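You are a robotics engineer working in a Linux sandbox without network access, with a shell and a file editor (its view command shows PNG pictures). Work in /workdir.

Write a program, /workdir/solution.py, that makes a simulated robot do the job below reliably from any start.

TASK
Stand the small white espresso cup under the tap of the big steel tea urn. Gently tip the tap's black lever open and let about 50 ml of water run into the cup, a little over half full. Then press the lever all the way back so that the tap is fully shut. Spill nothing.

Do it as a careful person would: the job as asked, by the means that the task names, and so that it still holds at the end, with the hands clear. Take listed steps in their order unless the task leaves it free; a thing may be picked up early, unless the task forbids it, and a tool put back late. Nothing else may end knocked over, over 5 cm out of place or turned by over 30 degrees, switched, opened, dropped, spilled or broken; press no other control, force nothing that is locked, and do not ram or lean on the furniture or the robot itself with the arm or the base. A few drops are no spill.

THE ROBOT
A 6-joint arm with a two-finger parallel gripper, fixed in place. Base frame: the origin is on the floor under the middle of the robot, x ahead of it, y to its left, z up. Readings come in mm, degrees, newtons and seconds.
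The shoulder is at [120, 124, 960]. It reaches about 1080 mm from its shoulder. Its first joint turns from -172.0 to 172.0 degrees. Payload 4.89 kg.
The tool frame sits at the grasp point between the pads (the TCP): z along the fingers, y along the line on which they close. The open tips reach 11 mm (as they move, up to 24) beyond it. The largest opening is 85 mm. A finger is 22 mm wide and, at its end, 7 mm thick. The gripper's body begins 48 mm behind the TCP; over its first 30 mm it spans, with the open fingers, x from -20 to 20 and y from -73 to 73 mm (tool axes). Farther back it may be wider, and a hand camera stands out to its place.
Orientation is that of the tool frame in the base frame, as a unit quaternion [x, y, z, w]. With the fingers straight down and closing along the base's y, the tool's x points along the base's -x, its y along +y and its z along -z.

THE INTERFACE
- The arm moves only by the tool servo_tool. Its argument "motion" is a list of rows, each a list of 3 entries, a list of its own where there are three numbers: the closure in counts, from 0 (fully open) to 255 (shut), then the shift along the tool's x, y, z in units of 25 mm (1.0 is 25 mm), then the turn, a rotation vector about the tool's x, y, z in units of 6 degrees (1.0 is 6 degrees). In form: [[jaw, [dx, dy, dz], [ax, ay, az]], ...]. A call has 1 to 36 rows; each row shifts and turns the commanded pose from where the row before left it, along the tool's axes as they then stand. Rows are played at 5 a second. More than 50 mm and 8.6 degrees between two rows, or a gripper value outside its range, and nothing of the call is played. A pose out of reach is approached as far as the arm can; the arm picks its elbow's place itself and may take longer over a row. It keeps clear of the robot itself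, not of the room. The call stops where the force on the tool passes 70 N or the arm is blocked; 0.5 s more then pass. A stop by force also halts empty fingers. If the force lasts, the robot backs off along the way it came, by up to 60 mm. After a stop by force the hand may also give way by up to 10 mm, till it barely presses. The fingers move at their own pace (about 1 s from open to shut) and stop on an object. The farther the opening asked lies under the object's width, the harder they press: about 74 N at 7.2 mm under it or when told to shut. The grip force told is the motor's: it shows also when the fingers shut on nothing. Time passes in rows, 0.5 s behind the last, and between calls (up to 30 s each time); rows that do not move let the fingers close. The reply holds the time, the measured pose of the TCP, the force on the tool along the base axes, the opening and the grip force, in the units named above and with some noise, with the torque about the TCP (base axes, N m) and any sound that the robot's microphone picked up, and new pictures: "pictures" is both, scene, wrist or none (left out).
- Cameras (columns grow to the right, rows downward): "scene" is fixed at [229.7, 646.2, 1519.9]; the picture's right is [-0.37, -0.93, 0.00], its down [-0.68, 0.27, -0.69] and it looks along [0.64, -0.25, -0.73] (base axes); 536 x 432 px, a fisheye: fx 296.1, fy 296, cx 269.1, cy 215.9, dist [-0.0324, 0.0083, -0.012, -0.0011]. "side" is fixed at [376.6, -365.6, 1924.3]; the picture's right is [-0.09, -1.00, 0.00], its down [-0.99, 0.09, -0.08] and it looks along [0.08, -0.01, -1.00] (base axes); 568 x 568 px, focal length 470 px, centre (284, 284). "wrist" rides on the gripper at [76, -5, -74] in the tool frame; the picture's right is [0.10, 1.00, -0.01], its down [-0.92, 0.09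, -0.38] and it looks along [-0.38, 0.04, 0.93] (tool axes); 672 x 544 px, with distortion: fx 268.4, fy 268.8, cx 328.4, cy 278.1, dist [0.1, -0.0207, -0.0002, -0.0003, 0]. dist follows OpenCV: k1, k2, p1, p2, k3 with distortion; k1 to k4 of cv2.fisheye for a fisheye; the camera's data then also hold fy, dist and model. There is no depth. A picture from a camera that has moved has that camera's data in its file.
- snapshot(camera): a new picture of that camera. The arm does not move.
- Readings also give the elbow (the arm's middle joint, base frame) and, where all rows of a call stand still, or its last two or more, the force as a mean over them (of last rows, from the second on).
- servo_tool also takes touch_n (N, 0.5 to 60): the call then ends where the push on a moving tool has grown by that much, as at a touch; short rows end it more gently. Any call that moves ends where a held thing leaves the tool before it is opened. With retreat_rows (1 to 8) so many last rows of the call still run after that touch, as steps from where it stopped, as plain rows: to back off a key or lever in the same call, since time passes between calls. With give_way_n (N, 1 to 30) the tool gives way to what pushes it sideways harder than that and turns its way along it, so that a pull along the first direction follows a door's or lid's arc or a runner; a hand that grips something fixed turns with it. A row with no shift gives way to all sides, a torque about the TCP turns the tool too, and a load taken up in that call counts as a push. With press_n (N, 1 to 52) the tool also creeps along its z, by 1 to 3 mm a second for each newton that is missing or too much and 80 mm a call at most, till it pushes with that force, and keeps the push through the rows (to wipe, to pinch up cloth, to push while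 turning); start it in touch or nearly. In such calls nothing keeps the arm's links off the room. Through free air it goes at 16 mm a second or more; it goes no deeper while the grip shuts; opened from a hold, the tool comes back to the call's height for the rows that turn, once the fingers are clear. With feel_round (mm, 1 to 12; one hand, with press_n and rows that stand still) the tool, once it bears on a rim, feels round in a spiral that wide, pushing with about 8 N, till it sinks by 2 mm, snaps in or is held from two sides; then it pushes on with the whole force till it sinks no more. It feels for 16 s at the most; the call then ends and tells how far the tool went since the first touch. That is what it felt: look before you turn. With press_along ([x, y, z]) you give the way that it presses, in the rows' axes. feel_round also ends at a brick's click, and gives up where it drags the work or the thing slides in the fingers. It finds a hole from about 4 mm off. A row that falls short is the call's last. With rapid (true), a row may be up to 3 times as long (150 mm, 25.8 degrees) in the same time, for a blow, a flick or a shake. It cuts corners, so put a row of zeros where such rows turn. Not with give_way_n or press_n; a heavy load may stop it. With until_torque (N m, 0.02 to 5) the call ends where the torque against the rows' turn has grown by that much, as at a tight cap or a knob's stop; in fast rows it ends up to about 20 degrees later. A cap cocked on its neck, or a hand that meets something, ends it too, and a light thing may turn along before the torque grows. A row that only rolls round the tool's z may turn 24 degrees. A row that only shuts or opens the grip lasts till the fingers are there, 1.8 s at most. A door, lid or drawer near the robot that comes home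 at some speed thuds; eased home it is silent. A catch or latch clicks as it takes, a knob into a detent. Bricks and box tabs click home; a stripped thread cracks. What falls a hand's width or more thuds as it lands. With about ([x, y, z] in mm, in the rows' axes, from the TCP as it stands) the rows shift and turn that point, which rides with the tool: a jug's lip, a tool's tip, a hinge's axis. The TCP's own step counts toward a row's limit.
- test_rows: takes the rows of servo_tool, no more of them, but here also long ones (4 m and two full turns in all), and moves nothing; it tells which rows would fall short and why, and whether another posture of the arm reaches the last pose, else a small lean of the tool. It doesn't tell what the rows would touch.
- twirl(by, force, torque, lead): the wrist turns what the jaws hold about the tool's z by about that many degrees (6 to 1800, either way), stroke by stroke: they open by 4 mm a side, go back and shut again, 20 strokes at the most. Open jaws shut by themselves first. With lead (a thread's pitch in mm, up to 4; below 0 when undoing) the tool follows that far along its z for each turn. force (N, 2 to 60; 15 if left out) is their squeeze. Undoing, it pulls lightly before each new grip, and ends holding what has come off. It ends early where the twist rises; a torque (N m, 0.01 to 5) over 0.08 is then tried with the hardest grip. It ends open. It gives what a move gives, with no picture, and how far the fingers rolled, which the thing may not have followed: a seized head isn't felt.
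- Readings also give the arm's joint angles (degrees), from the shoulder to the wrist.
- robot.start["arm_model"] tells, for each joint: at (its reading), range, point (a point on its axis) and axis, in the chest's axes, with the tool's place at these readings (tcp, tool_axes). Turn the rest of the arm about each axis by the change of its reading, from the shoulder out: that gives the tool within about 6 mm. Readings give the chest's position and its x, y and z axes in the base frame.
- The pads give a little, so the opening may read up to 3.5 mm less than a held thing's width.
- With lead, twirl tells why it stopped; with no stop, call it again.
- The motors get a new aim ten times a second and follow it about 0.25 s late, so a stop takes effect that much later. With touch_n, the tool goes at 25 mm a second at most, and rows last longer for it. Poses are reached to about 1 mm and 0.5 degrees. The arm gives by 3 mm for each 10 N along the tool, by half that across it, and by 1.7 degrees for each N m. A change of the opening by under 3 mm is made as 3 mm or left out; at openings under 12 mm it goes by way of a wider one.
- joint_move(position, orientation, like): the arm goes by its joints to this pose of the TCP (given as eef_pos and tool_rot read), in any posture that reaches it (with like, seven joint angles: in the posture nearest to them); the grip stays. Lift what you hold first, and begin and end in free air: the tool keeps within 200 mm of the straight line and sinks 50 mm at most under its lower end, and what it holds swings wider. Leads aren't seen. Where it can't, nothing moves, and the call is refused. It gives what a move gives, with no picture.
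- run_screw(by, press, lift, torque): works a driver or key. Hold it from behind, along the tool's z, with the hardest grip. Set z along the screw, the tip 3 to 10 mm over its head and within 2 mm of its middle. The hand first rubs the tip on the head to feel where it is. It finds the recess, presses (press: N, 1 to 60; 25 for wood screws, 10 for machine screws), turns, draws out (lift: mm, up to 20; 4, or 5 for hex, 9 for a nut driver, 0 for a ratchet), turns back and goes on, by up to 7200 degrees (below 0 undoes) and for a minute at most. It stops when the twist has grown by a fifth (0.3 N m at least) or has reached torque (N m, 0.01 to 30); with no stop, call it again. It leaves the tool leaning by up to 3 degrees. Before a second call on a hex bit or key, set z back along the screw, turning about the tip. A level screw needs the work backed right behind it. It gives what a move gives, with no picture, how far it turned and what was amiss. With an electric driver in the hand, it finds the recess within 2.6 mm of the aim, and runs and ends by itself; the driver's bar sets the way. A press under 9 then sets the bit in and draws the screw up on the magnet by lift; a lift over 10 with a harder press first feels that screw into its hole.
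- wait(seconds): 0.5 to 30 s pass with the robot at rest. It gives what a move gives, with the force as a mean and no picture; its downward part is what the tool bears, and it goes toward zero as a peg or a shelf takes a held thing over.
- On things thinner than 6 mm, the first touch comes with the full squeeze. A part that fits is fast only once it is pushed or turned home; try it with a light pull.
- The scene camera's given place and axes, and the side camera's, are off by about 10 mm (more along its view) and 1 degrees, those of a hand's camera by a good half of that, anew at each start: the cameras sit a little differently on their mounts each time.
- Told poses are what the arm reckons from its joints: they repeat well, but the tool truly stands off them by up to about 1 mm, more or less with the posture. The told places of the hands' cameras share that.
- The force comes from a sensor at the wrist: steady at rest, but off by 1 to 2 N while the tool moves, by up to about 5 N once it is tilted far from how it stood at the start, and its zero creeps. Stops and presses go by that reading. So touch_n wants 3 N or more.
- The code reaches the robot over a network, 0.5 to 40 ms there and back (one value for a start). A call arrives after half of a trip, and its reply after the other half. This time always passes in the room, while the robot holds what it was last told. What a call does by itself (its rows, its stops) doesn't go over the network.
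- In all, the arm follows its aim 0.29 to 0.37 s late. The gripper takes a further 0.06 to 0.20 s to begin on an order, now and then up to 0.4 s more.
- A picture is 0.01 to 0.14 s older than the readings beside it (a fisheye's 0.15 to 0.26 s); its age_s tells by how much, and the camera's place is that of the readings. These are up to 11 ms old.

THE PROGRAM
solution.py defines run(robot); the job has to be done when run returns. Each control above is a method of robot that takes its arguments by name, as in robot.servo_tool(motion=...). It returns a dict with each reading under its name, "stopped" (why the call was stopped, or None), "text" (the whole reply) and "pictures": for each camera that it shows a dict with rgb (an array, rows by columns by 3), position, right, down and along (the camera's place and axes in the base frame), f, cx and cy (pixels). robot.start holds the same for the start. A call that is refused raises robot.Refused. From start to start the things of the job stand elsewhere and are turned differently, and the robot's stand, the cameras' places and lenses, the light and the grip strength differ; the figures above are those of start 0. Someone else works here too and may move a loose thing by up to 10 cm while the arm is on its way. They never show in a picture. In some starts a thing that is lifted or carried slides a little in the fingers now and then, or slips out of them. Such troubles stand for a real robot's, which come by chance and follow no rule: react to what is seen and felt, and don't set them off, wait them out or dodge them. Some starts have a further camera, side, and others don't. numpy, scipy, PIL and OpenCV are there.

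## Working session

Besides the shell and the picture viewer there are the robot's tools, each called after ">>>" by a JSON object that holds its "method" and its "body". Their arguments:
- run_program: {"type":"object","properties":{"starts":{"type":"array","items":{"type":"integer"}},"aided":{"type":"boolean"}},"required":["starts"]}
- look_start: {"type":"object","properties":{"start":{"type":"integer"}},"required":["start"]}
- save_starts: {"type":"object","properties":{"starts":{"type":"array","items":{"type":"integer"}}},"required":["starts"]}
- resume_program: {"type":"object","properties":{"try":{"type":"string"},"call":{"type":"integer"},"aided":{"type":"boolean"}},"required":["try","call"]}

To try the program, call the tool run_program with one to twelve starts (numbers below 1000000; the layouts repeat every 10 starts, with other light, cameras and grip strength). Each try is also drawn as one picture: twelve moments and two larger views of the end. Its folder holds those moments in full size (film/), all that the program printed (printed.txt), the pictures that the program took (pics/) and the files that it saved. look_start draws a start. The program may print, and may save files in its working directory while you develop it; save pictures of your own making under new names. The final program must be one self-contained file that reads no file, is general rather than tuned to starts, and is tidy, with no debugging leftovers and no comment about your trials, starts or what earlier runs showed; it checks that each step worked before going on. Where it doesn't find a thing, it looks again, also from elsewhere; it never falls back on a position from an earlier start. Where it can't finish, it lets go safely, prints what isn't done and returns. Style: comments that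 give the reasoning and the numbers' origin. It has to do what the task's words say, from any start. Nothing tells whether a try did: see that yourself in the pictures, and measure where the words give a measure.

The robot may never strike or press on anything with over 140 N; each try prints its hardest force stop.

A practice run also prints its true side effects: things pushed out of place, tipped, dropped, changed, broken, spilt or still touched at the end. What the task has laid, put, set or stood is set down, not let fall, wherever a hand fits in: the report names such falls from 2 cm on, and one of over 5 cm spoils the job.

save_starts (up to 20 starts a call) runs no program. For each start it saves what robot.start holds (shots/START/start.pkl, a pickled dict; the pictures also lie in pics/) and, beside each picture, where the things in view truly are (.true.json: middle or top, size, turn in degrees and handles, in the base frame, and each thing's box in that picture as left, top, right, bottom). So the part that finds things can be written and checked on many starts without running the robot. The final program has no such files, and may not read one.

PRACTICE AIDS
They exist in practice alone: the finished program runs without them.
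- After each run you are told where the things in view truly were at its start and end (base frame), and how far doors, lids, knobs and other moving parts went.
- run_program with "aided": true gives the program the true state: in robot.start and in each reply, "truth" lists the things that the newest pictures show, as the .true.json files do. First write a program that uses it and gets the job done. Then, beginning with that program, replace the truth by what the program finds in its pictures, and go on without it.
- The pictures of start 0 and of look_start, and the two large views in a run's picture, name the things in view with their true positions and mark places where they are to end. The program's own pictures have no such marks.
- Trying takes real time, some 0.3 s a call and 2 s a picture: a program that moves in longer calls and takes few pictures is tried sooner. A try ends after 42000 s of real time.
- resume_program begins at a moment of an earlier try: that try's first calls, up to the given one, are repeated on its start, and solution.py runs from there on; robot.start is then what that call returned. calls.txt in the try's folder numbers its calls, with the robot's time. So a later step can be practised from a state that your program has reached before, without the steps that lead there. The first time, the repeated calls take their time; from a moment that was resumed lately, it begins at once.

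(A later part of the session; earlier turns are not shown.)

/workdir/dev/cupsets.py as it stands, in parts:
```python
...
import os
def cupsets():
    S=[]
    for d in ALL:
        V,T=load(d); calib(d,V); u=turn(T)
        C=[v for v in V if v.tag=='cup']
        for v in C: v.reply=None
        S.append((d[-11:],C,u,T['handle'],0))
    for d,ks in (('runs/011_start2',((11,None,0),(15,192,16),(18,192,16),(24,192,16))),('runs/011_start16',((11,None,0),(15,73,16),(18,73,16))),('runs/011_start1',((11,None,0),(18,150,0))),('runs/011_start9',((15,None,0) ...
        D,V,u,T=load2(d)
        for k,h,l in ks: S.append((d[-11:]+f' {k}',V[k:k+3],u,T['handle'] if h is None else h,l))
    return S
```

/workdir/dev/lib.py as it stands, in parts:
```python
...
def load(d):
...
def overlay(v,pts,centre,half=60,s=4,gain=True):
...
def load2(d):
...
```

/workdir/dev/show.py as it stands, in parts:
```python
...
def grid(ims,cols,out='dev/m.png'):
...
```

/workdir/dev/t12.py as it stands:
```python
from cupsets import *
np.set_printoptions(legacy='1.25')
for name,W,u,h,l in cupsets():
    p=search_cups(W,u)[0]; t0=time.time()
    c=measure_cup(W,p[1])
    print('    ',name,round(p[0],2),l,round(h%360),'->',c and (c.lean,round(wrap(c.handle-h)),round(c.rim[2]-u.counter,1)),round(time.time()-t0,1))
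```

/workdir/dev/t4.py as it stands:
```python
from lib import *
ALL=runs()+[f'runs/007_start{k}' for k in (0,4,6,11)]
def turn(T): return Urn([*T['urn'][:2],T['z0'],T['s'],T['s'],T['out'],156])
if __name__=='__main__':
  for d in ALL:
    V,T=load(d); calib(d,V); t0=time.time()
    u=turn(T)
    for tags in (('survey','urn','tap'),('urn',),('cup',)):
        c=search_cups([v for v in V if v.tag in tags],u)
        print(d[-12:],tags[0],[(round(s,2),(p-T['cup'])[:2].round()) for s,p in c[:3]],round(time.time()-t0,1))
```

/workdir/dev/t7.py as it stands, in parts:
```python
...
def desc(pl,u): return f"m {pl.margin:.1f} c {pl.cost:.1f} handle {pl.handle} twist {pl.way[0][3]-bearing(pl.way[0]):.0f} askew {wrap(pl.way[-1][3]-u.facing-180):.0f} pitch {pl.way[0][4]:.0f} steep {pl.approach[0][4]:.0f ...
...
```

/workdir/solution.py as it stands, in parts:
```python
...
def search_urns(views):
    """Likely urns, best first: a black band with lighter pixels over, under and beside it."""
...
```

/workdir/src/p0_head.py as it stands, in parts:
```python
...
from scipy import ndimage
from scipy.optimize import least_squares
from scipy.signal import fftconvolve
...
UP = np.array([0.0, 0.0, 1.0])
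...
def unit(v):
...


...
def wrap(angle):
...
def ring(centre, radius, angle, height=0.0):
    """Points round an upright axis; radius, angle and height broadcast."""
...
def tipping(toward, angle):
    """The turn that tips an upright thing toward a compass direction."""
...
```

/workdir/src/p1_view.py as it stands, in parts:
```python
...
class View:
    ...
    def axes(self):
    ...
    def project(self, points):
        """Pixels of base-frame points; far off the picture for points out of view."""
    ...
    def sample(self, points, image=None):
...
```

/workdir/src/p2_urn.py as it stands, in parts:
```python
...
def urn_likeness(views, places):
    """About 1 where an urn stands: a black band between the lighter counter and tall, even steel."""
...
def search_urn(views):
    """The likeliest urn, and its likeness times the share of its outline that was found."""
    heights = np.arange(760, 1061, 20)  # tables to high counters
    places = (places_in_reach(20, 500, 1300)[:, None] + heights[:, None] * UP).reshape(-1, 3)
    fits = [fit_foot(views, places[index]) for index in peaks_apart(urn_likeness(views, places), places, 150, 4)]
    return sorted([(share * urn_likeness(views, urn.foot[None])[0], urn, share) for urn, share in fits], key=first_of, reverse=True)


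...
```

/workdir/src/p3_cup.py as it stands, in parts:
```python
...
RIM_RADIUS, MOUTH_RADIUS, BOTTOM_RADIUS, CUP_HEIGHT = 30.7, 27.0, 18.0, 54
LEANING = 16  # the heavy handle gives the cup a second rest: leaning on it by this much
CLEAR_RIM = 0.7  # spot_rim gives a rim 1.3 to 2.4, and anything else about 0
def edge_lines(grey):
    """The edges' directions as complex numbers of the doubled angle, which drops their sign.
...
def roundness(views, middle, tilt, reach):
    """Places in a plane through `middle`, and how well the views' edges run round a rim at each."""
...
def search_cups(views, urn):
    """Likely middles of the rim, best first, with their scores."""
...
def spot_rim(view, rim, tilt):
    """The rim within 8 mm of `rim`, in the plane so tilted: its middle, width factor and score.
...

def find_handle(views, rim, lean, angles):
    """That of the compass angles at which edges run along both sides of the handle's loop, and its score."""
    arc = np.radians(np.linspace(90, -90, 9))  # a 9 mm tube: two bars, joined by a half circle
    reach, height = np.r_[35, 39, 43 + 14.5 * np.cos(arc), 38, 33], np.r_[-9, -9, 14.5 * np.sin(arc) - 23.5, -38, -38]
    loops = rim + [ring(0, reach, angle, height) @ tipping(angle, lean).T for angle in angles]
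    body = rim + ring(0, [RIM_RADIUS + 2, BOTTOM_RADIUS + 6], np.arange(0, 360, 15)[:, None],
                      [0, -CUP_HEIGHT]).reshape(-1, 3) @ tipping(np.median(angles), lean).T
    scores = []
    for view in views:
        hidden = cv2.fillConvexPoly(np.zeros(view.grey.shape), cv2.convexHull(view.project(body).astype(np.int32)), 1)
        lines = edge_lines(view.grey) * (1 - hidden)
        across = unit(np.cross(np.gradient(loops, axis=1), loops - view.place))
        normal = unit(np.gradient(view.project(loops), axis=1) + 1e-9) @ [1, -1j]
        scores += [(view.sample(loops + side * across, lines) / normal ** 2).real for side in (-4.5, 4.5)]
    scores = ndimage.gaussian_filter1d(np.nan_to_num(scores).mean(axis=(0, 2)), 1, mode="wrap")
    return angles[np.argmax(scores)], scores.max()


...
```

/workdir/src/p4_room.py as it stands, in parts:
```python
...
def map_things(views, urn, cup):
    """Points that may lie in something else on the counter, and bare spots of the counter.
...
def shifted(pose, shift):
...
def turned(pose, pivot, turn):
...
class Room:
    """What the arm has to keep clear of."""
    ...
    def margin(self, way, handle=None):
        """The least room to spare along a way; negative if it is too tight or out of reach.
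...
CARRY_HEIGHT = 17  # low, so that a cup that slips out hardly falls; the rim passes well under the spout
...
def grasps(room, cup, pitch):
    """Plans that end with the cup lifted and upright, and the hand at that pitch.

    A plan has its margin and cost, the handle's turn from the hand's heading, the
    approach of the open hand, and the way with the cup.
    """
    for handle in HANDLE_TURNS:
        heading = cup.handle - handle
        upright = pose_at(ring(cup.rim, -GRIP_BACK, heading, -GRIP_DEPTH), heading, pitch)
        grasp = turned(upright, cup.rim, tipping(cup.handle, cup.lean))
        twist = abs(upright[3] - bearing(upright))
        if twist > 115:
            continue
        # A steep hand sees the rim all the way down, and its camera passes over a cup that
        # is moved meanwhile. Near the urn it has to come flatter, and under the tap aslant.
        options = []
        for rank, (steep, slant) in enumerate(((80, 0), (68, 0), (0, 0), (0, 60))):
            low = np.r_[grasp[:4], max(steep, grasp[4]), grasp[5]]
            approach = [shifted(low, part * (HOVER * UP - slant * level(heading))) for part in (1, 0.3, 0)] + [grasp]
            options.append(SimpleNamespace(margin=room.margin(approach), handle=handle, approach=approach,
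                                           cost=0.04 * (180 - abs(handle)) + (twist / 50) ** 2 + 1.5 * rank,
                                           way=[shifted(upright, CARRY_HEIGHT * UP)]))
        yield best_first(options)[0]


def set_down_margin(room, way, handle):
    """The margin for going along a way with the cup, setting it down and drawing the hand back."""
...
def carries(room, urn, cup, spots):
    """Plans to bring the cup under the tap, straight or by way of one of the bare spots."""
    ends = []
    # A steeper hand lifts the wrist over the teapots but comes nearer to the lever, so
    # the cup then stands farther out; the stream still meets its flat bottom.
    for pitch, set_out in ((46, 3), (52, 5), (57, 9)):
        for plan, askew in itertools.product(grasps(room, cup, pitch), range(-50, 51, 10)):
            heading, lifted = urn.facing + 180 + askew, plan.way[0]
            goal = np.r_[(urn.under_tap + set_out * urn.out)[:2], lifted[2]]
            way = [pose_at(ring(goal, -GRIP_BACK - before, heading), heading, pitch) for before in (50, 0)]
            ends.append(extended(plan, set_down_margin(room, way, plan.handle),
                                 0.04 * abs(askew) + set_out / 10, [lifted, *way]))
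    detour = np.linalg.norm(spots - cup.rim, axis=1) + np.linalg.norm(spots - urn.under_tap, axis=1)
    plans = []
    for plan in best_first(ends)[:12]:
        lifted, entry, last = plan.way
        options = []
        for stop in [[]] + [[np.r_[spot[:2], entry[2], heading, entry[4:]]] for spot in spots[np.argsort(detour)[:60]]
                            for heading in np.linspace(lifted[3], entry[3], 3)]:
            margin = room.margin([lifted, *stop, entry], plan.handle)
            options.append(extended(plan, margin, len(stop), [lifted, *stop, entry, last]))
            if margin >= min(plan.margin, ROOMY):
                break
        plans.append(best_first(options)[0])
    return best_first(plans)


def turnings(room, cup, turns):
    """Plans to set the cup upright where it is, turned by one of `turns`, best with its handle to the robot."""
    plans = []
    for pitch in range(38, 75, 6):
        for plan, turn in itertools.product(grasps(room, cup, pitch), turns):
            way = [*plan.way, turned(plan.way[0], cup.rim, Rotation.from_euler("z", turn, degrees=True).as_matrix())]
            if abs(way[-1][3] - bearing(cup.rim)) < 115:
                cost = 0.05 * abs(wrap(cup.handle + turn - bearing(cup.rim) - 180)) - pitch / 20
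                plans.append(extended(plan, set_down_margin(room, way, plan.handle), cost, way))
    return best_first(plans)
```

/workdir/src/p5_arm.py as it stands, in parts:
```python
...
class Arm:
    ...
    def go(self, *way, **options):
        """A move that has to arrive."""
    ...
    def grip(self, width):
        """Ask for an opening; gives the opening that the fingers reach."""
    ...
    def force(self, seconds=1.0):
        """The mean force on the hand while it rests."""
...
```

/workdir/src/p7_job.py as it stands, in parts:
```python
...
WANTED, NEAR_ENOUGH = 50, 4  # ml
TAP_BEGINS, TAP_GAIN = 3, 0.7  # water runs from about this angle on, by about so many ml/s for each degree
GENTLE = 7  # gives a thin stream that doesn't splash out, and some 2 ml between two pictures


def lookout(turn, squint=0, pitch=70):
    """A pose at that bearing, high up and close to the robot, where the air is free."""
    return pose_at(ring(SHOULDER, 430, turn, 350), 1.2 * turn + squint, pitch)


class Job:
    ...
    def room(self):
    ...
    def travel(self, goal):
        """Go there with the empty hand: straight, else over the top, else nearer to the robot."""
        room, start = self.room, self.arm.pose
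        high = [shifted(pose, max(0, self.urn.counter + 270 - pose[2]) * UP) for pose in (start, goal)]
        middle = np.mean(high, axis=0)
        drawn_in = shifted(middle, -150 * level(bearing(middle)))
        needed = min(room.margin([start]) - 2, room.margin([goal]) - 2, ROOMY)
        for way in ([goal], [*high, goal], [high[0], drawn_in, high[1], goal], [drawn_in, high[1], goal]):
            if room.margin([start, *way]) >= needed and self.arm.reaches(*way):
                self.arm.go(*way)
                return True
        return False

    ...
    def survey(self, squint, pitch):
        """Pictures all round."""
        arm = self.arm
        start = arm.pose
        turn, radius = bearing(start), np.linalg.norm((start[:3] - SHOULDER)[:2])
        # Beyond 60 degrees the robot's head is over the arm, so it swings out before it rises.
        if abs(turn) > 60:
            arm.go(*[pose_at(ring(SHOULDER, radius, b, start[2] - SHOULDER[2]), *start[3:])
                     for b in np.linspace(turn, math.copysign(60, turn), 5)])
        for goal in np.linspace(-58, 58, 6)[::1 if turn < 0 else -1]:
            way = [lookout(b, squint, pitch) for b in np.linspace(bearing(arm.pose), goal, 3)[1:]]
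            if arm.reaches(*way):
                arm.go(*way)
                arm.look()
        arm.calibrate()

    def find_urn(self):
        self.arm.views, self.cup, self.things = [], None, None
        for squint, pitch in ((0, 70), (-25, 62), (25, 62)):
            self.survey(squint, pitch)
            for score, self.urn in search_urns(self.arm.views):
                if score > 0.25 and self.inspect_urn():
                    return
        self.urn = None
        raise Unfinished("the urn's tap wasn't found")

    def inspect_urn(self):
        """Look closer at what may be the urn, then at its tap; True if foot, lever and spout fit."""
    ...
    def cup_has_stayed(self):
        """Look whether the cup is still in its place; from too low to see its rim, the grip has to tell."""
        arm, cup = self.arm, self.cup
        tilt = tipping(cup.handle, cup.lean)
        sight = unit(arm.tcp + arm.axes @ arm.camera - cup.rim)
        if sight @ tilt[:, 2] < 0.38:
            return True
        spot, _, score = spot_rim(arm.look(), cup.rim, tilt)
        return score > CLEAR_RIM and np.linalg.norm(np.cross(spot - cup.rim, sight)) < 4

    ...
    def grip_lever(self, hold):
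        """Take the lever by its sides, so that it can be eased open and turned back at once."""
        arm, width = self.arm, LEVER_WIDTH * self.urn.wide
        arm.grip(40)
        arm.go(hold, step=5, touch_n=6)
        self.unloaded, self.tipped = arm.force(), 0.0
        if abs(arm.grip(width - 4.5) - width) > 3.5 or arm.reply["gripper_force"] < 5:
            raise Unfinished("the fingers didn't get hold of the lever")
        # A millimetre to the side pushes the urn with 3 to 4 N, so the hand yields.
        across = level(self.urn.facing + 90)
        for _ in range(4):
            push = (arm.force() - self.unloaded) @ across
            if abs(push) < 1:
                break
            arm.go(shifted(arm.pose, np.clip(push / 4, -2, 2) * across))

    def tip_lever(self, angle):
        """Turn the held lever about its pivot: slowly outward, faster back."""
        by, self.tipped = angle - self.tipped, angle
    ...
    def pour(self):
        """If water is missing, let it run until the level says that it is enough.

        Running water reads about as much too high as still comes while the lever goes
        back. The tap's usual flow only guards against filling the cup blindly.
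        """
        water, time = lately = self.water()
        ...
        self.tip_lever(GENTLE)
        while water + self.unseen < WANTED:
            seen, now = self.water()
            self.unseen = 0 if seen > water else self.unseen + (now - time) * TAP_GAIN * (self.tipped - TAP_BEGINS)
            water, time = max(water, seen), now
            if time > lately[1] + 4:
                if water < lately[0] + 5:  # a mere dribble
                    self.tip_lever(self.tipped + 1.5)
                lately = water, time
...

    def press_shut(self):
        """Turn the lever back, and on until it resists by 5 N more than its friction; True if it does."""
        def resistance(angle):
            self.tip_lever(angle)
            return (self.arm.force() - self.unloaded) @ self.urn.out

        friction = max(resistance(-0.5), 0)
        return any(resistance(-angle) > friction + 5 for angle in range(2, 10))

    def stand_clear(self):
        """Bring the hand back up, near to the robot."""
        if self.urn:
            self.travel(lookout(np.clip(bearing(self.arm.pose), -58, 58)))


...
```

```bash
cd /workdir && cp -r src src_bak1 && python3 - <<'E'
import re
p='src/p3_cup.py'; s=open(p).read()
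i=s.index('def find_handle')
s=s[:i]+'''def find_handle(views, rim, tilt, angles):
    """That of the compass angles at which edges run along both sides of the handle's loop, and its score."""
    arc = np.radians(np.linspace(90, -90, 9))  # a 9 mm tube: two bars, joined by a half circle
    reach, height = np.r_[35, 39, 43 + 14.5 * np.cos(arc), 38, 33], np.r_[-9, -9, 14.5 * np.sin(arc) - 23.5, -38, -38]
    loops = rim + ring(0, reach, angles[:, None], height) @ tilt.T
    body = rim + ring(0, [RIM_RADIUS + 2, BOTTOM_RADIUS + 6], np.arange(0, 360, 15)[:, None],
                      [0, -CUP_HEIGHT]).reshape(-1, 3) @ tilt.T
    scores = []
    for view in views:
        hidden = cv2.fillConvexPoly(np.zeros(view.grey.shape), cv2.convexHull(view.project(body).astype(np.int32)), 1)
        lines = edge_lines(view.grey) * (1 - hidden)
        across = unit(np.cross(np.gradient(loops, axis=1), loops - view.place))
        normal = unit(np.gradient(view.project(loops), axis=1) + 1e-9) @ [1, -1j]
        scores += [(view.sample(loops + side * across, lines) / normal ** 2).real for side in (-4.5, 4.5)]
    scores = ndimage.gaussian_filter1d(np.nan_to_num(scores).mean(axis=(0, 2)), 1, mode="wrap")
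    return angles[np.argmax(scores)], scores.max()


def fit_cup(views, rim, toward=0, lean=0):
    """The cup, taken to lean that way by that much, where the sight lines to its rim cross."""
    expected, tilt = rim[2], tipping(toward, lean)
    for _ in range(3):
        spots, wides, scores = map(np.array, zip(*[spot_rim(view, rim, tilt) for view in views]))
        sights = unit(spots - [view.place for view in views])

        def misses(middle):
            return np.cross(middle - spots, sights)

        rim = least_squares(lambda m: np.r_[misses(m).ravel() / 0.5, (m[2] - expected) / 3], rim).x
    around = 40 if lean else 180
    handle, handle_score = find_handle(views, rim, tilt, toward + np.arange(-around, around, 2.0))
    fits = scores.min() > CLEAR_RIM and np.abs(misses(rim)).max() < 2.5 and abs(rim[2] - expected) < 10
    return SimpleNamespace(rim=rim, wide=wides.mean(), handle=handle, lean=lean, tilt=tilt,
                           score=scores.mean() + handle_score, fits=fits)


def fit_tilt(views, rim):
    """The rim's middle, and the way and angle by which it leans, that show it most clearly."""
    coarse = []
    for toward, rise in itertools.product(range(0, 360, 10), (-3, 3, 9)):
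        places, scores = roundness(views, rim + rise * UP, tipping(toward, LEANING), 25)
        coarse.append((scores.max(), places[np.argmax(scores)], toward))
    _, rim, toward = max(coarse, key=first_of)
    around = np.array([[10, 0], [-7, 3], [-7, -3]]) + [toward, LEANING]
    fine = minimize(lambda tilt: -sum(spot_rim(view, rim, tipping(*tilt))[2] for view in views), around[0],
                    method="Nelder-Mead", options={"initial_simplex": around, "maxfev": 24})
    return rim, *fine.x


def measure_cup(views, rim):
    """The cup near `rim`, standing or leaning, whichever fits better; None if the views don't agree on it."""
    standing, leaning = fit_cup(views, rim), fit_cup(views, *fit_tilt(views, rim))
    cup = leaning if leaning.lean > LEANING / 2 and leaning.score > standing.score else standing
    return cup if cup.fits else None
'''
open(p,'w').write(s)
p='src/p0_head.py'; s=open(p).read()
s=s.replace('import least_squares','import least_squares, minimize'); open(p,'w').write(s)
p='dev/cupsets.py'; s=open(p).read()
s=s.replace("('runs/011_start9',((15,None,0),(19,122,0)))):","('runs/011_start9',((15,None,0),(19,122,0))),('runs/017_start21',((11,222,0),(17,120,16),(21,114,0))),('runs/017_start23',((11,39,0),(16,39,16),(22,55,16),(26,60,0)))):")
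open(p,'w').write(s)
open('dev/t12.py','w').write('''from cupsets import *
np.set_printoptions(legacy='1.25')
for name,W,u,h,l in cupsets():
    p=search_cups(W,u)[0]; t0=time.time()
    a=fit_cup(W,p[1]); r,tw,ln=fit_tilt(W,p[1]); b=fit_cup(W,r,tw,ln)
    c=b if ln>8 and b.score>a.score else a
    print(name,round(p[0],2),l,'->',f'up {a.score:.2f} lean {b.score:.2f} {ln:.1f} dir {wrap(tw-h):.0f}',(c.fits,round(c.lean),round(wrap(c.handle-h)),round(c.rim[2]-u.counter,1),round(c.wide,3)),round(time.time()-t0,1))
''')
E
timeout 550 python3 dev/t12.py
```

```text
/008_start1 0.88 0 -> up 2.22 lean 1.81 3.6 dir -107 (True, 0, 2, 55.9, 1.003) 13.4
/008_start2 0.74 0 -> up 1.90 lean 1.57 1.3 dir -52 (True, 0, -1, 52.3, 0.977) 13.6
/008_start3 0.86 0 -> up 2.06 lean 1.71 5.1 dir 107 (True, 0, -1, 53.8, 1.01) 13.4
/008_start5 0.89 0 -> up 1.98 lean 1.63 -0.6 dir -111 (True, 0, -1, 54.5, 1.027) 14.3
/008_start7 0.85 0 -> up 2.34 lean 2.34 1.5 dir 28 (True, 0, -1, 52.6, 0.97) 14.1
/008_start8 0.78 0 -> up 2.42 lean 1.77 1.0 dir 101 (True, 0, 1, 53.5, 0.96) 14.3
/008_start9 0.87 0 -> up 2.30 lean 1.83 -0.3 dir 99 (True, 0, 0, 56.8, 1.0) 13.0
008_start13 0.87 0 -> up 2.11 lean 1.72 2.5 dir 133 (True, 0, 1, 54.3, 1.013) 13.6
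008_start14 0.85 0 -> up 2.29 lean 2.30 -0.7 dir -29 (True, 0, 0, 56.6, 1.007) 13.8
008_start15 0.88 0 -> up 2.01 lean 1.67 1.2 dir -123 (True, 0, -1, 54.6, 1.03) 13.2
008_start16 0.8 0 -> up 2.54 lean 2.09 -0.7 dir -70 (True, 0, 1, 55.1, 1.007) 12.9
008_start20 0.84 0 -> up 2.51 lean 2.06 -2.3 dir -146 (True, 0, -1, 54.4, 0.97) 13.4
/007_start0 0.8 0 -> up 2.14 lean 1.63 -1.0 dir 174 (True, 0, -1, 53.1, 0.97) 13.4
/007_start4 0.82 0 -> up 2.10 lean 2.11 -0.7 dir -29 (True, 0, 0, 53.5, 1.013) 12.8
/007_start6 0.78 0 -> up 1.93 lean 1.54 1.1 dir -86 (True, 0, 1, 53.7, 0.987) 12.5
007_start11 0.86 0 -> up 2.38 lean 2.37 -0.5 dir -20 (True, 0, 2, 53.7, 1.013) 13.0
/011_start2 11 0.77 0 -> up 1.85 lean 1.33 14.3 dir -111 (True, 0, -1, 52.0, 0.977) 13.4
/011_start2 15 0.62 16 -> up 0.35 lean 2.74 15.6 dir 10 (True, 16, -2, 56.2, 0.983) 13.8
/011_start2 18 0.57 16 -> up 1.35 lean 2.62 14.4 dir 5 (True, 14, -3, 55.2, 0.973) 11.9
/011_start2 24 0.55 16 -> up 1.06 lean 2.50 15.1 dir 4 (True, 15, -4, 57.6, 0.967) 12.9
011_start16 11 0.81 0 -> up 2.48 lean 2.06 0.2 dir -67 (True, 0, 1, 56.1, 1.017) 11.7
011_start16 15 0.57 16 -> up 1.17 lean 2.24 15.3 dir -1 (True, 15, 1, 58.6, 1.013) 12.9
011_start16 18 0.64 16 -> up 1.44 lean 2.41 15.6 dir -1 (True, 16, 1, 58.8, 1.02) 13.3
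/011_start1 11 0.9 0 -> up 2.58 lean 2.17 1.6 dir -84 (True, 0, -4, 55.2, 1.01) 11.9
/011_start1 18 0.77 0 -> up 2.80 lean 2.53 -1.7 dir 135 (True, 0, 0, 56.5, 1.03) 12.8
/011_start9 15 0.87 0 -> up 2.37 lean 2.03 -0.7 dir 159 (True, 0, 0, 55.3, 1.0) 13.6
/011_start9 19 0.77 0 -> up 2.93 lean 2.63 -2.3 dir 157 (True, 0, 2, 55.1, 1.01) 12.2
017_start21 11 0.87 0 -> up 2.47 lean 2.49 -0.4 dir -30 (True, 0, 2, 55.8, 1.017) 13.2
017_start21 17 0.79 16 -> up 1.52 lean 2.75 17.9 dir -12 (True, 18, -2, 57.8, 1.023) 11.6
017_start21 21 0.77 0 -> up 2.81 lean 2.46 -0.9 dir 157 (True, 0, 0, 56.1, 1.023) 12.4
017_start23 11 0.89 0 -> up 2.48 lean 2.36 0.5 dir 50 (True, 0, 3, 55.9, 1.023) 13.3
017_start23 16 0.81 16 -> up 1.69 lean 2.43 15.1 dir -0 (True, 15, 10, 58.3, 1.013) 12.8
017_start23 22 0.67 16 -> up 1.41 lean 2.76 16.1 dir 3 (True, 16, 11, 58.7, 1.043) 11.4
017_start23 26 0.79 0 -> up 2.96 lean 2.71 -0.8 dir 177 (True, 0, 2, 56.7, 1.043) 12.8
```

```bash
cd /workdir && cat > dev/t23.py <<'E'
from lib import *
ims=[]
for d,k,h in (('runs/017_start23',16,39),('runs/017_start23',22,55),('runs/017_start21',17,120)):
    D,V,u,T=load2(d); W=V[k:k+3]; c=measure_cup(W,search_cups(W,u)[0][1])
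    arc = np.radians(np.linspace(90, -90, 9))
    reach, height = np.r_[35, 39, 43 + 14.5 * np.cos(arc), 38, 33], np.r_[-9, -9, 14.5 * np.sin(arc) - 23.5, -38, -38]
    P=c.rim+np.r_[ring(0,reach,c.handle,height),ring(0,RIM_RADIUS*c.wide,np.arange(0,360,10)),ring(0,22*c.wide,np.arange(0,360,10),-56)]@c.tilt.T
    ims+=[overlay(v,P,c.rim-20*UP,75,3) for v in W]
grid(ims,3)
E
timeout 200 python3 dev/t23.py
```

```text
(no output)
```

View /workdir/dev/m.png

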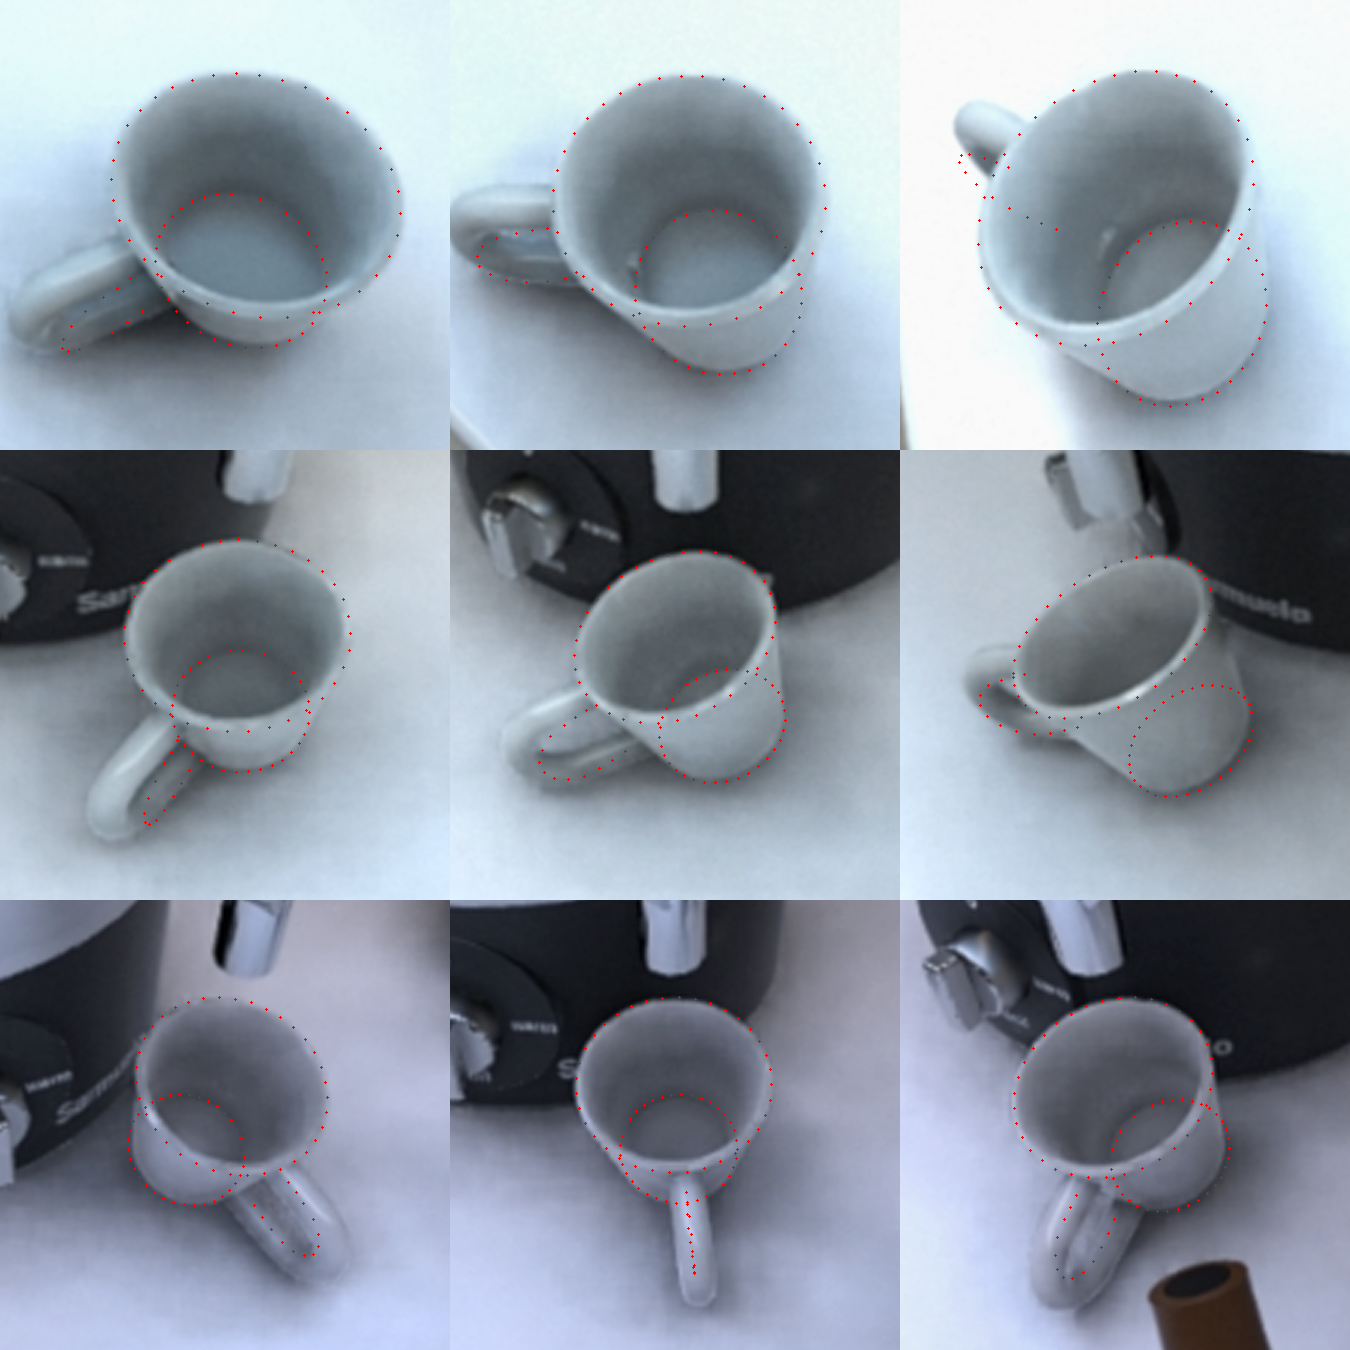

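```bash
cd /workdir && timeout 200 python3 - <<'E'
import glob,json
seen=set()
for f in sorted(glob.glob('shots/*/pics/*.true.json')):
    s=int(f.split('/')[1]); J=json.load(open(f)); J=J if isinstance(J,list) else J.get('things',J)
    for t in J:
        if t['name']=='espresso cup' and s not in seen:
            seen.add(s); print(s%10,s,t['size'],t['size'][0]-t['size'][1]/2,t['foot_top_z'],t.get('handles'))
E
```

```text
0 0 [97.0, 59.0, 54.0] 67.5 [883.0, 938.0] [[558.0, -503.0, 914.0]]
1 1 [101.0, 61.0, 56.0] 70.5 [905.0, 962.0] [[371.0, -440.0, 937.0]]
0 10 [97.0, 59.0, 54.0] 67.5 [883.0, 938.0] [[558.0, -503.0, 914.0]]
0 100 [97.0, 59.0, 54.0] 67.5 [883.0, 938.0] [[558.0, -503.0, 914.0]]
1 101 [101.0, 61.0, 56.0] 70.5 [905.0, 962.0] [[371.0, -440.0, 937.0]]
2 102 [97.0, 59.0, 55.0] 67.5 [874.0, 929.0] [[668.0, -577.0, 905.0]]
3 103 [102.0, 62.0, 57.0] 71.0 [917.0, 974.0] [[466.0, -273.0, 949.0]]
4 104 [99.0, 60.0, 56.0] 69.0 [899.0, 954.0] [[825.0, -302.0, 930.0]]
5 105 [102.0, 62.0, 57.0] 71.0 [917.0, 974.0] [[481.0, -508.0, 949.0]]
6 106 [99.0, 60.0, 56.0] 69.0 [891.0, 947.0] [[616.0, 73.0, 923.0]]
7 107 [97.0, 59.0, 54.0] 67.5 [883.0, 937.0] [[344.0, -445.0, 914.0]]
8 108 [97.0, 59.0, 54.0] 67.5 [884.0, 939.0] [[642.0, -354.0, 915.0]]
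9 109 [99.0, 60.0, 56.0] 69.0 [896.0, 952.0] [[327.0, -379.0, 927.0]]
1 11 [101.0, 61.0, 56.0] 70.5 [905.0, 962.0] [[371.0, -440.0, 937.0]]
2 12 [97.0, 59.0, 55.0] 67.5 [874.0, 929.0] [[668.0, -577.0, 905.0]]
3 13 [102.0, 62.0, 57.0] 71.0 [917.0, 974.0] [[466.0, -273.0, 949.0]]
4 14 [99.0, 60.0, 56.0] 69.0 [899.0, 954.0] [[825.0, -302.0, 930.0]]
5 15 [102.0, 62.0, 57.0] 71.0 [917.0, 974.0] [[481.0, -508.0, 949.0]]
6 16 [99.0, 60.0, 56.0] 69.0 [891.0, 947.0] [[616.0, 73.0, 923.0]]
7 17 [97.0, 59.0, 54.0] 67.5 [883.0, 937.0] [[344.0, -445.0, 914.0]]
8 18 [97.0, 59.0, 54.0] 67.5 [884.0, 939.0] [[642.0, -354.0, 915.0]]
9 19 [99.0, 60.0, 56.0] 69.0 [896.0, 952.0] [[327.0, -380.0, 927.0]]
2 2 [97.0, 59.0, 55.0] 67.5 [874.0, 929.0] [[668.0, -577.0, 905.0]]
3 3 [102.0, 62.0, 57.0] 71.0 [917.0, 974.0] [[466.0, -273.0, 949.0]]
4 4 [99.0, 60.0, 56.0] 69.0 [899.0, 954.0] [[825.0, -302.0, 930.0]]
5 5 [102.0, 62.0, 57.0] 71.0 [917.0, 974.0] [[481.0, -508.0, 949.0]]
0 54320 [97.0, 59.0, 54.0] 67.5 [883.0, 938.0] [[558.0, -503.0, 914.0]]
1 54321 [101.0, 61.0, 56.0] 70.5 [905.0, 962.0] [[371.0, -440.0, 937.0]]
2 54322 [97.0, 59.0, 55.0] 67.5 [874.0, 929.0] [[668.0, -577.0, 905.0]]
3 54323 [102.0, 62.0, 57.0] 71.0 [917.0, 974.0] [[466.0, -273.0, 949.0]]
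4 54324 [99.0, 60.0, 56.0] 69.0 [899.0, 954.0] [[825.0, -302.0, 930.0]]
5 54325 [102.0, 62.0, 57.0] 71.0 [917.0, 974.0] [[481.0, -507.0, 949.0]]
6 54326 [99.0, 60.0, 56.0] 69.0 [891.0, 947.0] [[616.0, 73.0, 923.0]]
7 54327 [97.0, 59.0, 54.0] 67.5 [883.0, 937.0] [[344.0, -445.0, 914.0]]
8 54328 [97.0, 59.0, 54.0] 67.5 [884.0, 939.0] [[642.0, -354.0, 915.0]]
9 54329 [99.0, 60.0, 56.0] 69.0 [896.0, 952.0] [[327.0, -379.0, 927.0]]
6 6 [99.0, 60.0, 56.0] 69.0 [891.0, 947.0] [[616.0, 73.0, 923.0]]
7 7 [97.0, 59.0, 54.0] 67.5 [883.0, 937.0] [[344.0, -445.0, 914.0]]
8 8 [97.0, 59.0, 54.0] 67.5 [884.0, 939.0] [[642.0, -354.0, 915.0]]
9 9 [99.0, 60.0, 56.0] 69.0 [896.0, 952.0] [[327.0, -379.0, 927.0]]
```

```bash
cd /workdir && cat > dev/t24.py <<'E'
from cupsets import *
import os
S=cupsets()
if os.path.exists('dev/cache/cups.pkl'): C=pickle.load(open('dev/cache/cups.pkl','rb'))
else:
    C=[vars(measure_cup(W,search_cups(W,u)[0][1]) if l else fit_cup(W,search_cups(W,u)[0][1])) for name,W,u,h,l in S]; pickle.dump(C,open('dev/cache/cups.pkl','wb'))
C=[SimpleNamespace(**c) for c in C]
LN=[]
for (name,W,u,h,l),c in zip(S,C):
    body = c.rim + c.wide*ring(0, [RIM_RADIUS + 2, BOTTOM_RADIUS + 6], np.arange(0, 360, 15)[:, None],[0, -CUP_HEIGHT]).reshape(-1, 3) @ c.tilt.T
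    LN.append([(edge_lines(v.grey)*(1-cv2.fillConvexPoly(np.zeros(v.grey.shape), cv2.convexHull(v.project(body).astype(np.int32)), 1))) for v in W])
def sc(x,full=False):
    cr,r,mid,t=x; arc = np.radians(np.linspace(90, -90, 9)); out=[]
    reach, height = np.r_[36, 43, cr + r * np.cos(arc), 43, 36], np.r_[r, r, r * np.sin(arc), -r, -r]-mid
    for (name,W,u,h,l),c,LL in zip(S,C,LN):
        angles=h+(np.arange(-180,180,2.) if full else np.arange(-2,3,2.))
        loops = c.rim + c.wide*ring(0, reach, angles[:, None], height) @ c.tilt.T; scores=[]
        for view,lines in zip(W,LL):
            across = unit(np.cross(np.gradient(loops, axis=1), loops - view.place))
            normal = unit(np.gradient(view.project(loops), axis=1) + 1e-9) @ [1, -1j]
            scores += [(view.sample(loops + side * across, lines) / normal ** 2).real for side in (-t, t)]
        s=ndimage.gaussian_filter1d(np.nan_to_num(scores).mean(axis=(0, 2)), 1, mode="wrap")
        out.append((s.max(),angles[np.argmax(s)]-h,s[np.abs(angles-h)>25].max() if full else 0))
    return np.array(out)
x0=np.array([50,14.5,23.5,4.5]); print(sc([43,14.5,23.5,4.5])[:,0].mean(),sc(x0)[:,0].mean())
r=minimize(lambda x:-sc(x)[:,0].mean(),x0,method='Nelder-Mead',options=dict(maxfev=60,initial_simplex=x0+np.r_[[[0]*4],np.diag([-2,2,2,.7])])); print(r.x,r.fun)
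print(sc(r.x,True).T)
E
timeout 570 python3 dev/t24.py
```

```text
0.3802852961027759 0.3849939591589364
[46.56 15.53 22.35  4.1 ] -0.44548833569262347
[[ 0.41  0.36  0.35  0.36  0.52  0.59  0.46  0.4   0.49  0.36  0.5   0.51  0.53  0.4   0.46  0.43  0.3   0.56  0.42  0.52  0.54  0.21  0.39  0.49  0.47  0.47  0.42  0.5   0.49  0.43  0.47  0.37  0.41  0.43]
 [ 0.    0.    0.    0.   -2.    0.    0.    0.    0.    0.    2.    0.    0.    0.    0.    0.    0.   -2.   -4.   -4.    2.    2.    2.    0.   -2.    0.    0.    0.   -2.    0.    0.    0.    2.    2.  ]
 [ 0.01 -0.03  0.01 -0.09 -0.01  0.04  0.02  0.    0.   -0.04  0.05  0.01 -0.02  0.01  0.    0.   -0.02  0.2   0.18  0.15  0.04  0.03 -0.    0.06  0.26  0.02  0.26  0.01  0.34  0.27  0.02  0.01  0.18  0.2 ]]
```

```bash
cd /workdir && python3 - <<'E'
def sub(p,*pairs):
    s=open(p).read()
    for a,b in pairs:
        assert s.count(a)==1,(p,a,s.count(a)); s=s.replace(a,b)
    open(p,'w').write(s)
sub('src/p3_cup.py',
('def find_handle(views, rim, tilt, angles):\n    """That of the compass angles at which edges run along both sides of the handle\'s loop, and its score."""',
 'def find_handle(views, rim, axes, angles):\n    """That of the angles, in the cup\'s axes, at which edges run along the handle\'s loop, and its score."""'),
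('# a 9 mm tube','# an 8 mm tube'),
("    reach, height = np.r_[35, 39, 43 + 14.5 * np.cos(arc), 38, 33], np.r_[-9, -9, 14.5 * np.sin(arc) - 23.5, -38, -38]\n",
 "    reach, height = np.r_[36, 43, 46.5 + 15.5 * np.cos(arc), 43, 36], 15.5 * np.r_[1, 1, np.sin(arc), -1, -1] - 22.5\n"),
("angles[:, None], height) @ tilt.T","angles[:, None], height) @ axes.T"),
(".reshape(-1, 3) @ tilt.T",".reshape(-1, 3) @ axes.T"),
("(-4.5, 4.5)","(-4, 4)"),
("find_handle(views, rim, tilt, toward","find_handle(views, rim, wides.mean() * tilt, toward"),
('''    standing, leaning = fit_cup(views, rim), fit_cup(views, *fit_tilt(views, rim))
    cup = leaning if leaning.lean > LEANING / 2 and leaning.score > standing.score else standing
''','''    standing, leaning = fit_cup(views, rim), fit_cup(views, *fit_tilt(views, rim))
    cup = leaning if leaning.lean > LEANING / 2 and leaning.score > standing.score else standing
'''),
("handle=handle, lean=lean, tilt=tilt,","handle=handle, toward=toward, lean=lean,"),
)
sub('src/p2_urn.py',
('''    """The likeliest urn, and its likeness times the share of its outline that was found."""''',
 '''    """The likeliest urn, or None. Likeness times the share of the outline is over 0.5 for an urn, else under 0.25."""'''),
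('''places, 150, 4)]
    return sorted([(share * urn_likeness(views, urn.foot[None])[0], urn, share) for urn, share in fits], key=first_of, reverse=True)
''','''places, 150, 6)]
    score, urn = max([(share * urn_likeness(views, urn.foot[None])[0], urn) for urn, share in fits],
                     key=first_of, default=(0, None))
    return urn if score > 0.38 else None
'''))
sub('src/p4_room.py',
('''    """Plans that end with the cup lifted and upright, and the hand at that pitch.
''','''    """Plans that lift the cup and then turn it upright, so that the hand has that pitch.
'''),
('''        grasp = turned(upright, cup.rim, tipping(cup.handle, cup.lean))
''','''        # Righted a little too far, the cup would rock back onto its handle when it is let go.
        grasp = turned(upright, cup.rim, tipping(cup.toward, min(cup.lean, LEANING)))
'''),
("way=[shifted(upright, CARRY_HEIGHT * UP)]))","way=[shifted(pose, CARRY_HEIGHT * UP) for pose in (grasp, upright)]))"),
('''            heading, lifted = urn.facing + 180 + askew, plan.way[0]
            goal = np.r_[(urn.under_tap + set_out * urn.out)[:2], lifted[2]]
''','''            heading, (lifted, upright) = urn.facing + 180 + askew, plan.way
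            goal = np.r_[(urn.under_tap + set_out * urn.out)[:2], upright[2]]
'''),
("way = [*plan.way, turned(plan.way[0], cup.rim,","way = [*plan.way, turned(plan.way[-1], cup.rim,"),
)
sub('src/p7_job.py',
('''def lookout(turn, squint=0, pitch=70):''','''LOOKOUT_TURN = 54  # farther round, the robot's head is in the way of the raised arm


def lookout(turn, squint=0, pitch=70):'''),
("two pictures\n\n\nLOOKOUT","two pictures\nLOOKOUT"),
("1.2 * turn + squint","1.35 * turn + squint"),
("                self.arm.go(*way)\n","                self.arm.go(*way, step=5, turn=3, touch_n=8)\n"),
("        # Beyond 60 degrees the robot's head is over the arm, so it swings out before it rises.\n        if abs(turn) > 60:\n",
 "        if abs(turn) > LOOKOUT_TURN:  # swing out from under the head before rising\n"),
("math.copysign(60, turn)","math.copysign(LOOKOUT_TURN, turn)"),
("np.linspace(-58, 58, 6)[::1 if turn < 0 else -1]","np.linspace(1, -1, 8) * math.copysign(LOOKOUT_TURN, turn)"),
('''((0, 70), (-25, 62), (25, 62)):
            self.survey(squint, pitch)
            for score, self.urn in search_urns(self.arm.views):
                if score > 0.25 and self.inspect_urn():
                    return
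        self.urn = None
''','''((0, 70), (-20, 64), (20, 64)):
            self.survey(squint, pitch)
            self.urn = search_urn(self.arm.views)
            if self.urn and self.inspect_urn():
                return
            self.stand_clear()
'''),
("tilt = tipping(cup.handle, cup.lean)","tilt = tipping(cup.toward, cup.lean)"),
("-58, 58)))","-LOOKOUT_TURN, LOOKOUT_TURN)))"),
('''            arm.go(shifted(arm.pose, np.clip(push / 4, -2, 2) * across))
''','''            arm.go(shifted(arm.pose, np.clip(push / 4, -2, 2) * across))
        if arm.reply["gripper_force"] < 30:  # the pads slide at about 0.3 of their squeeze
            arm.grip(width - 8)
'''),
('''        while water + self.unseen < WANTED:
            seen, now = self.water()
            self.unseen = 0 if seen > water else self.unseen + (now - time) * TAP_GAIN * (self.tipped - TAP_BEGINS)
            water, time = max(water, seen), now
            if time > lately[1] + 4:
                if water < lately[0] + 5:  # a mere dribble
''','''        portion = 0  # what runs from one picture to the next
        while water + self.unseen + portion / 2 < WANTED:
            seen, now = self.water()
            portion = (now - time) * TAP_GAIN * (self.tipped - TAP_BEGINS)
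            self.unseen = 0 if seen > water else self.unseen + portion
            water, time = max(water, seen), now
            if time > lately[1] + 7:
                if water < lately[0] + 7:  # a mere dribble
'''),
('''"""Turn the lever back, and on until it resists by 5 N more than its friction; True if it does."""''',
 '''"""Turn the lever back and press it against its stop; True if that is felt.

        A few degrees past upright take up the give of pads and arm; more would shift the urn.
        """'''),
('''        friction = max(resistance(-0.5), 0)
        return any(resistance(-angle) > friction + 5 for angle in range(2, 10))
''','''        push = friction = max(resistance(-0.5), 1)
        while push < friction + 4 and self.tipped > -4:
            push = resistance(self.tipped - 1)
        return push > 3
'''),
("(self.arm.force() - self.unloaded) @ self.urn.out","(self.arm.force(0.5) - self.unloaded) @ self.urn.out"),
)
E
cat > dev/t25.py <<'E'
from lib import *
from t7 import desc
for d,k in (('runs/017_start21',17),('runs/017_start23',16),('runs/017_start23',22),('runs/011_start2',15),('runs/011_start16',15)):
    D,V,u,T=load2(d); W=V[k:k+3]; c=measure_cup(W,search_cups(W,u)[0][1])
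    P,spots=map_things(V[:k+3],u,c); room=Room(u,D['camera'],P); pls=carries(room,u,c,spots)
    print(d,k)
    for pl in pls[:3]: print('   ',desc(pl,u),round(room.margin(pl.approach),1),round(room.margin(pl.way,pl.handle),1),round(set_down_margin(room,pl.way,pl.handle),1))
    for pl in turnings(room,c,[-90,-60,60,90,0])[:2]: print('  T',desc(pl,u))
E
timeout 500 python3 dev/t25.py
```

```text
runs/017_start21 17
    m 2.2 c 7.3 handle -145 twist -29 askew -50 pitch 37 steep 37 n 3 2.2 3.7 3.7
    m -0.4 c 7.3 handle -145 twist -29 askew -40 pitch 42 steep 42 n 3 2.1 -0.4 -0.4
    m -0.0 c 7.9 handle -145 twist -29 askew -30 pitch 42 steep 42 n 4 2.1 -0.0 -0.0
  T m -0.9 c 2.2 handle -145 twist -29 askew -54 pitch 41 steep 41 n 3
  T m -0.8 c 2.5 handle -145 twist -29 askew -54 pitch 35 steep 35 n 3
runs/017_start23 16
    m 4.4 c 4.0 handle 145 twist -62 askew -20 pitch 34 steep 80 n 3 8.0 4.4 4.4
    m 4.4 c 4.1 handle 156 twist -73 askew -20 pitch 32 steep 80 n 3 4.7 4.4 4.4
    m 4.5 c 4.4 handle 145 twist -62 askew -30 pitch 34 steep 80 n 3 8.0 4.5 4.5
  T m 25.2 c -0.5 handle 145 twist -62 askew 38 pitch 62 steep 80 n 3
  T m 33.3 c -0.4 handle 156 twist -73 askew 27 pitch 60 steep 80 n 3
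runs/017_start23 22
    m 4.0 c 6.1 handle 145 twist -40 askew -20 pitch 32 steep 32 n 3 6.0 4.0 4.0
    m 3.9 c 6.3 handle 156 twist -51 askew -20 pitch 37 steep 37 n 3 10.0 3.9 3.9
    m 4.1 c 6.5 handle 145 twist -40 askew -30 pitch 32 steep 32 n 3 6.0 4.1 4.1
  T m 2.4 c 2.9 handle 145 twist -40 askew 25 pitch 42 steep 42 n 3
  T m 1.2 c 2.9 handle 156 twist -51 askew 14 pitch 41 steep 41 n 3Traceback (most recent call last):
  File "/workdir/dev/t25.py", line 5, in <module>
    P,spots=map_things(V[:k+3],u,c); room=Room(u,D['camera'],P); pls=carries(room,u,c,spots)
                                                 ~^^^^^^^^^^
KeyError: 'camera'
```

```bash
cd /workdir && cat src/p*.py dev/tail.py > solution.py && python3 -c "import ast;ast.parse(open('solution.py').read())"
```

```text
(no output)
```

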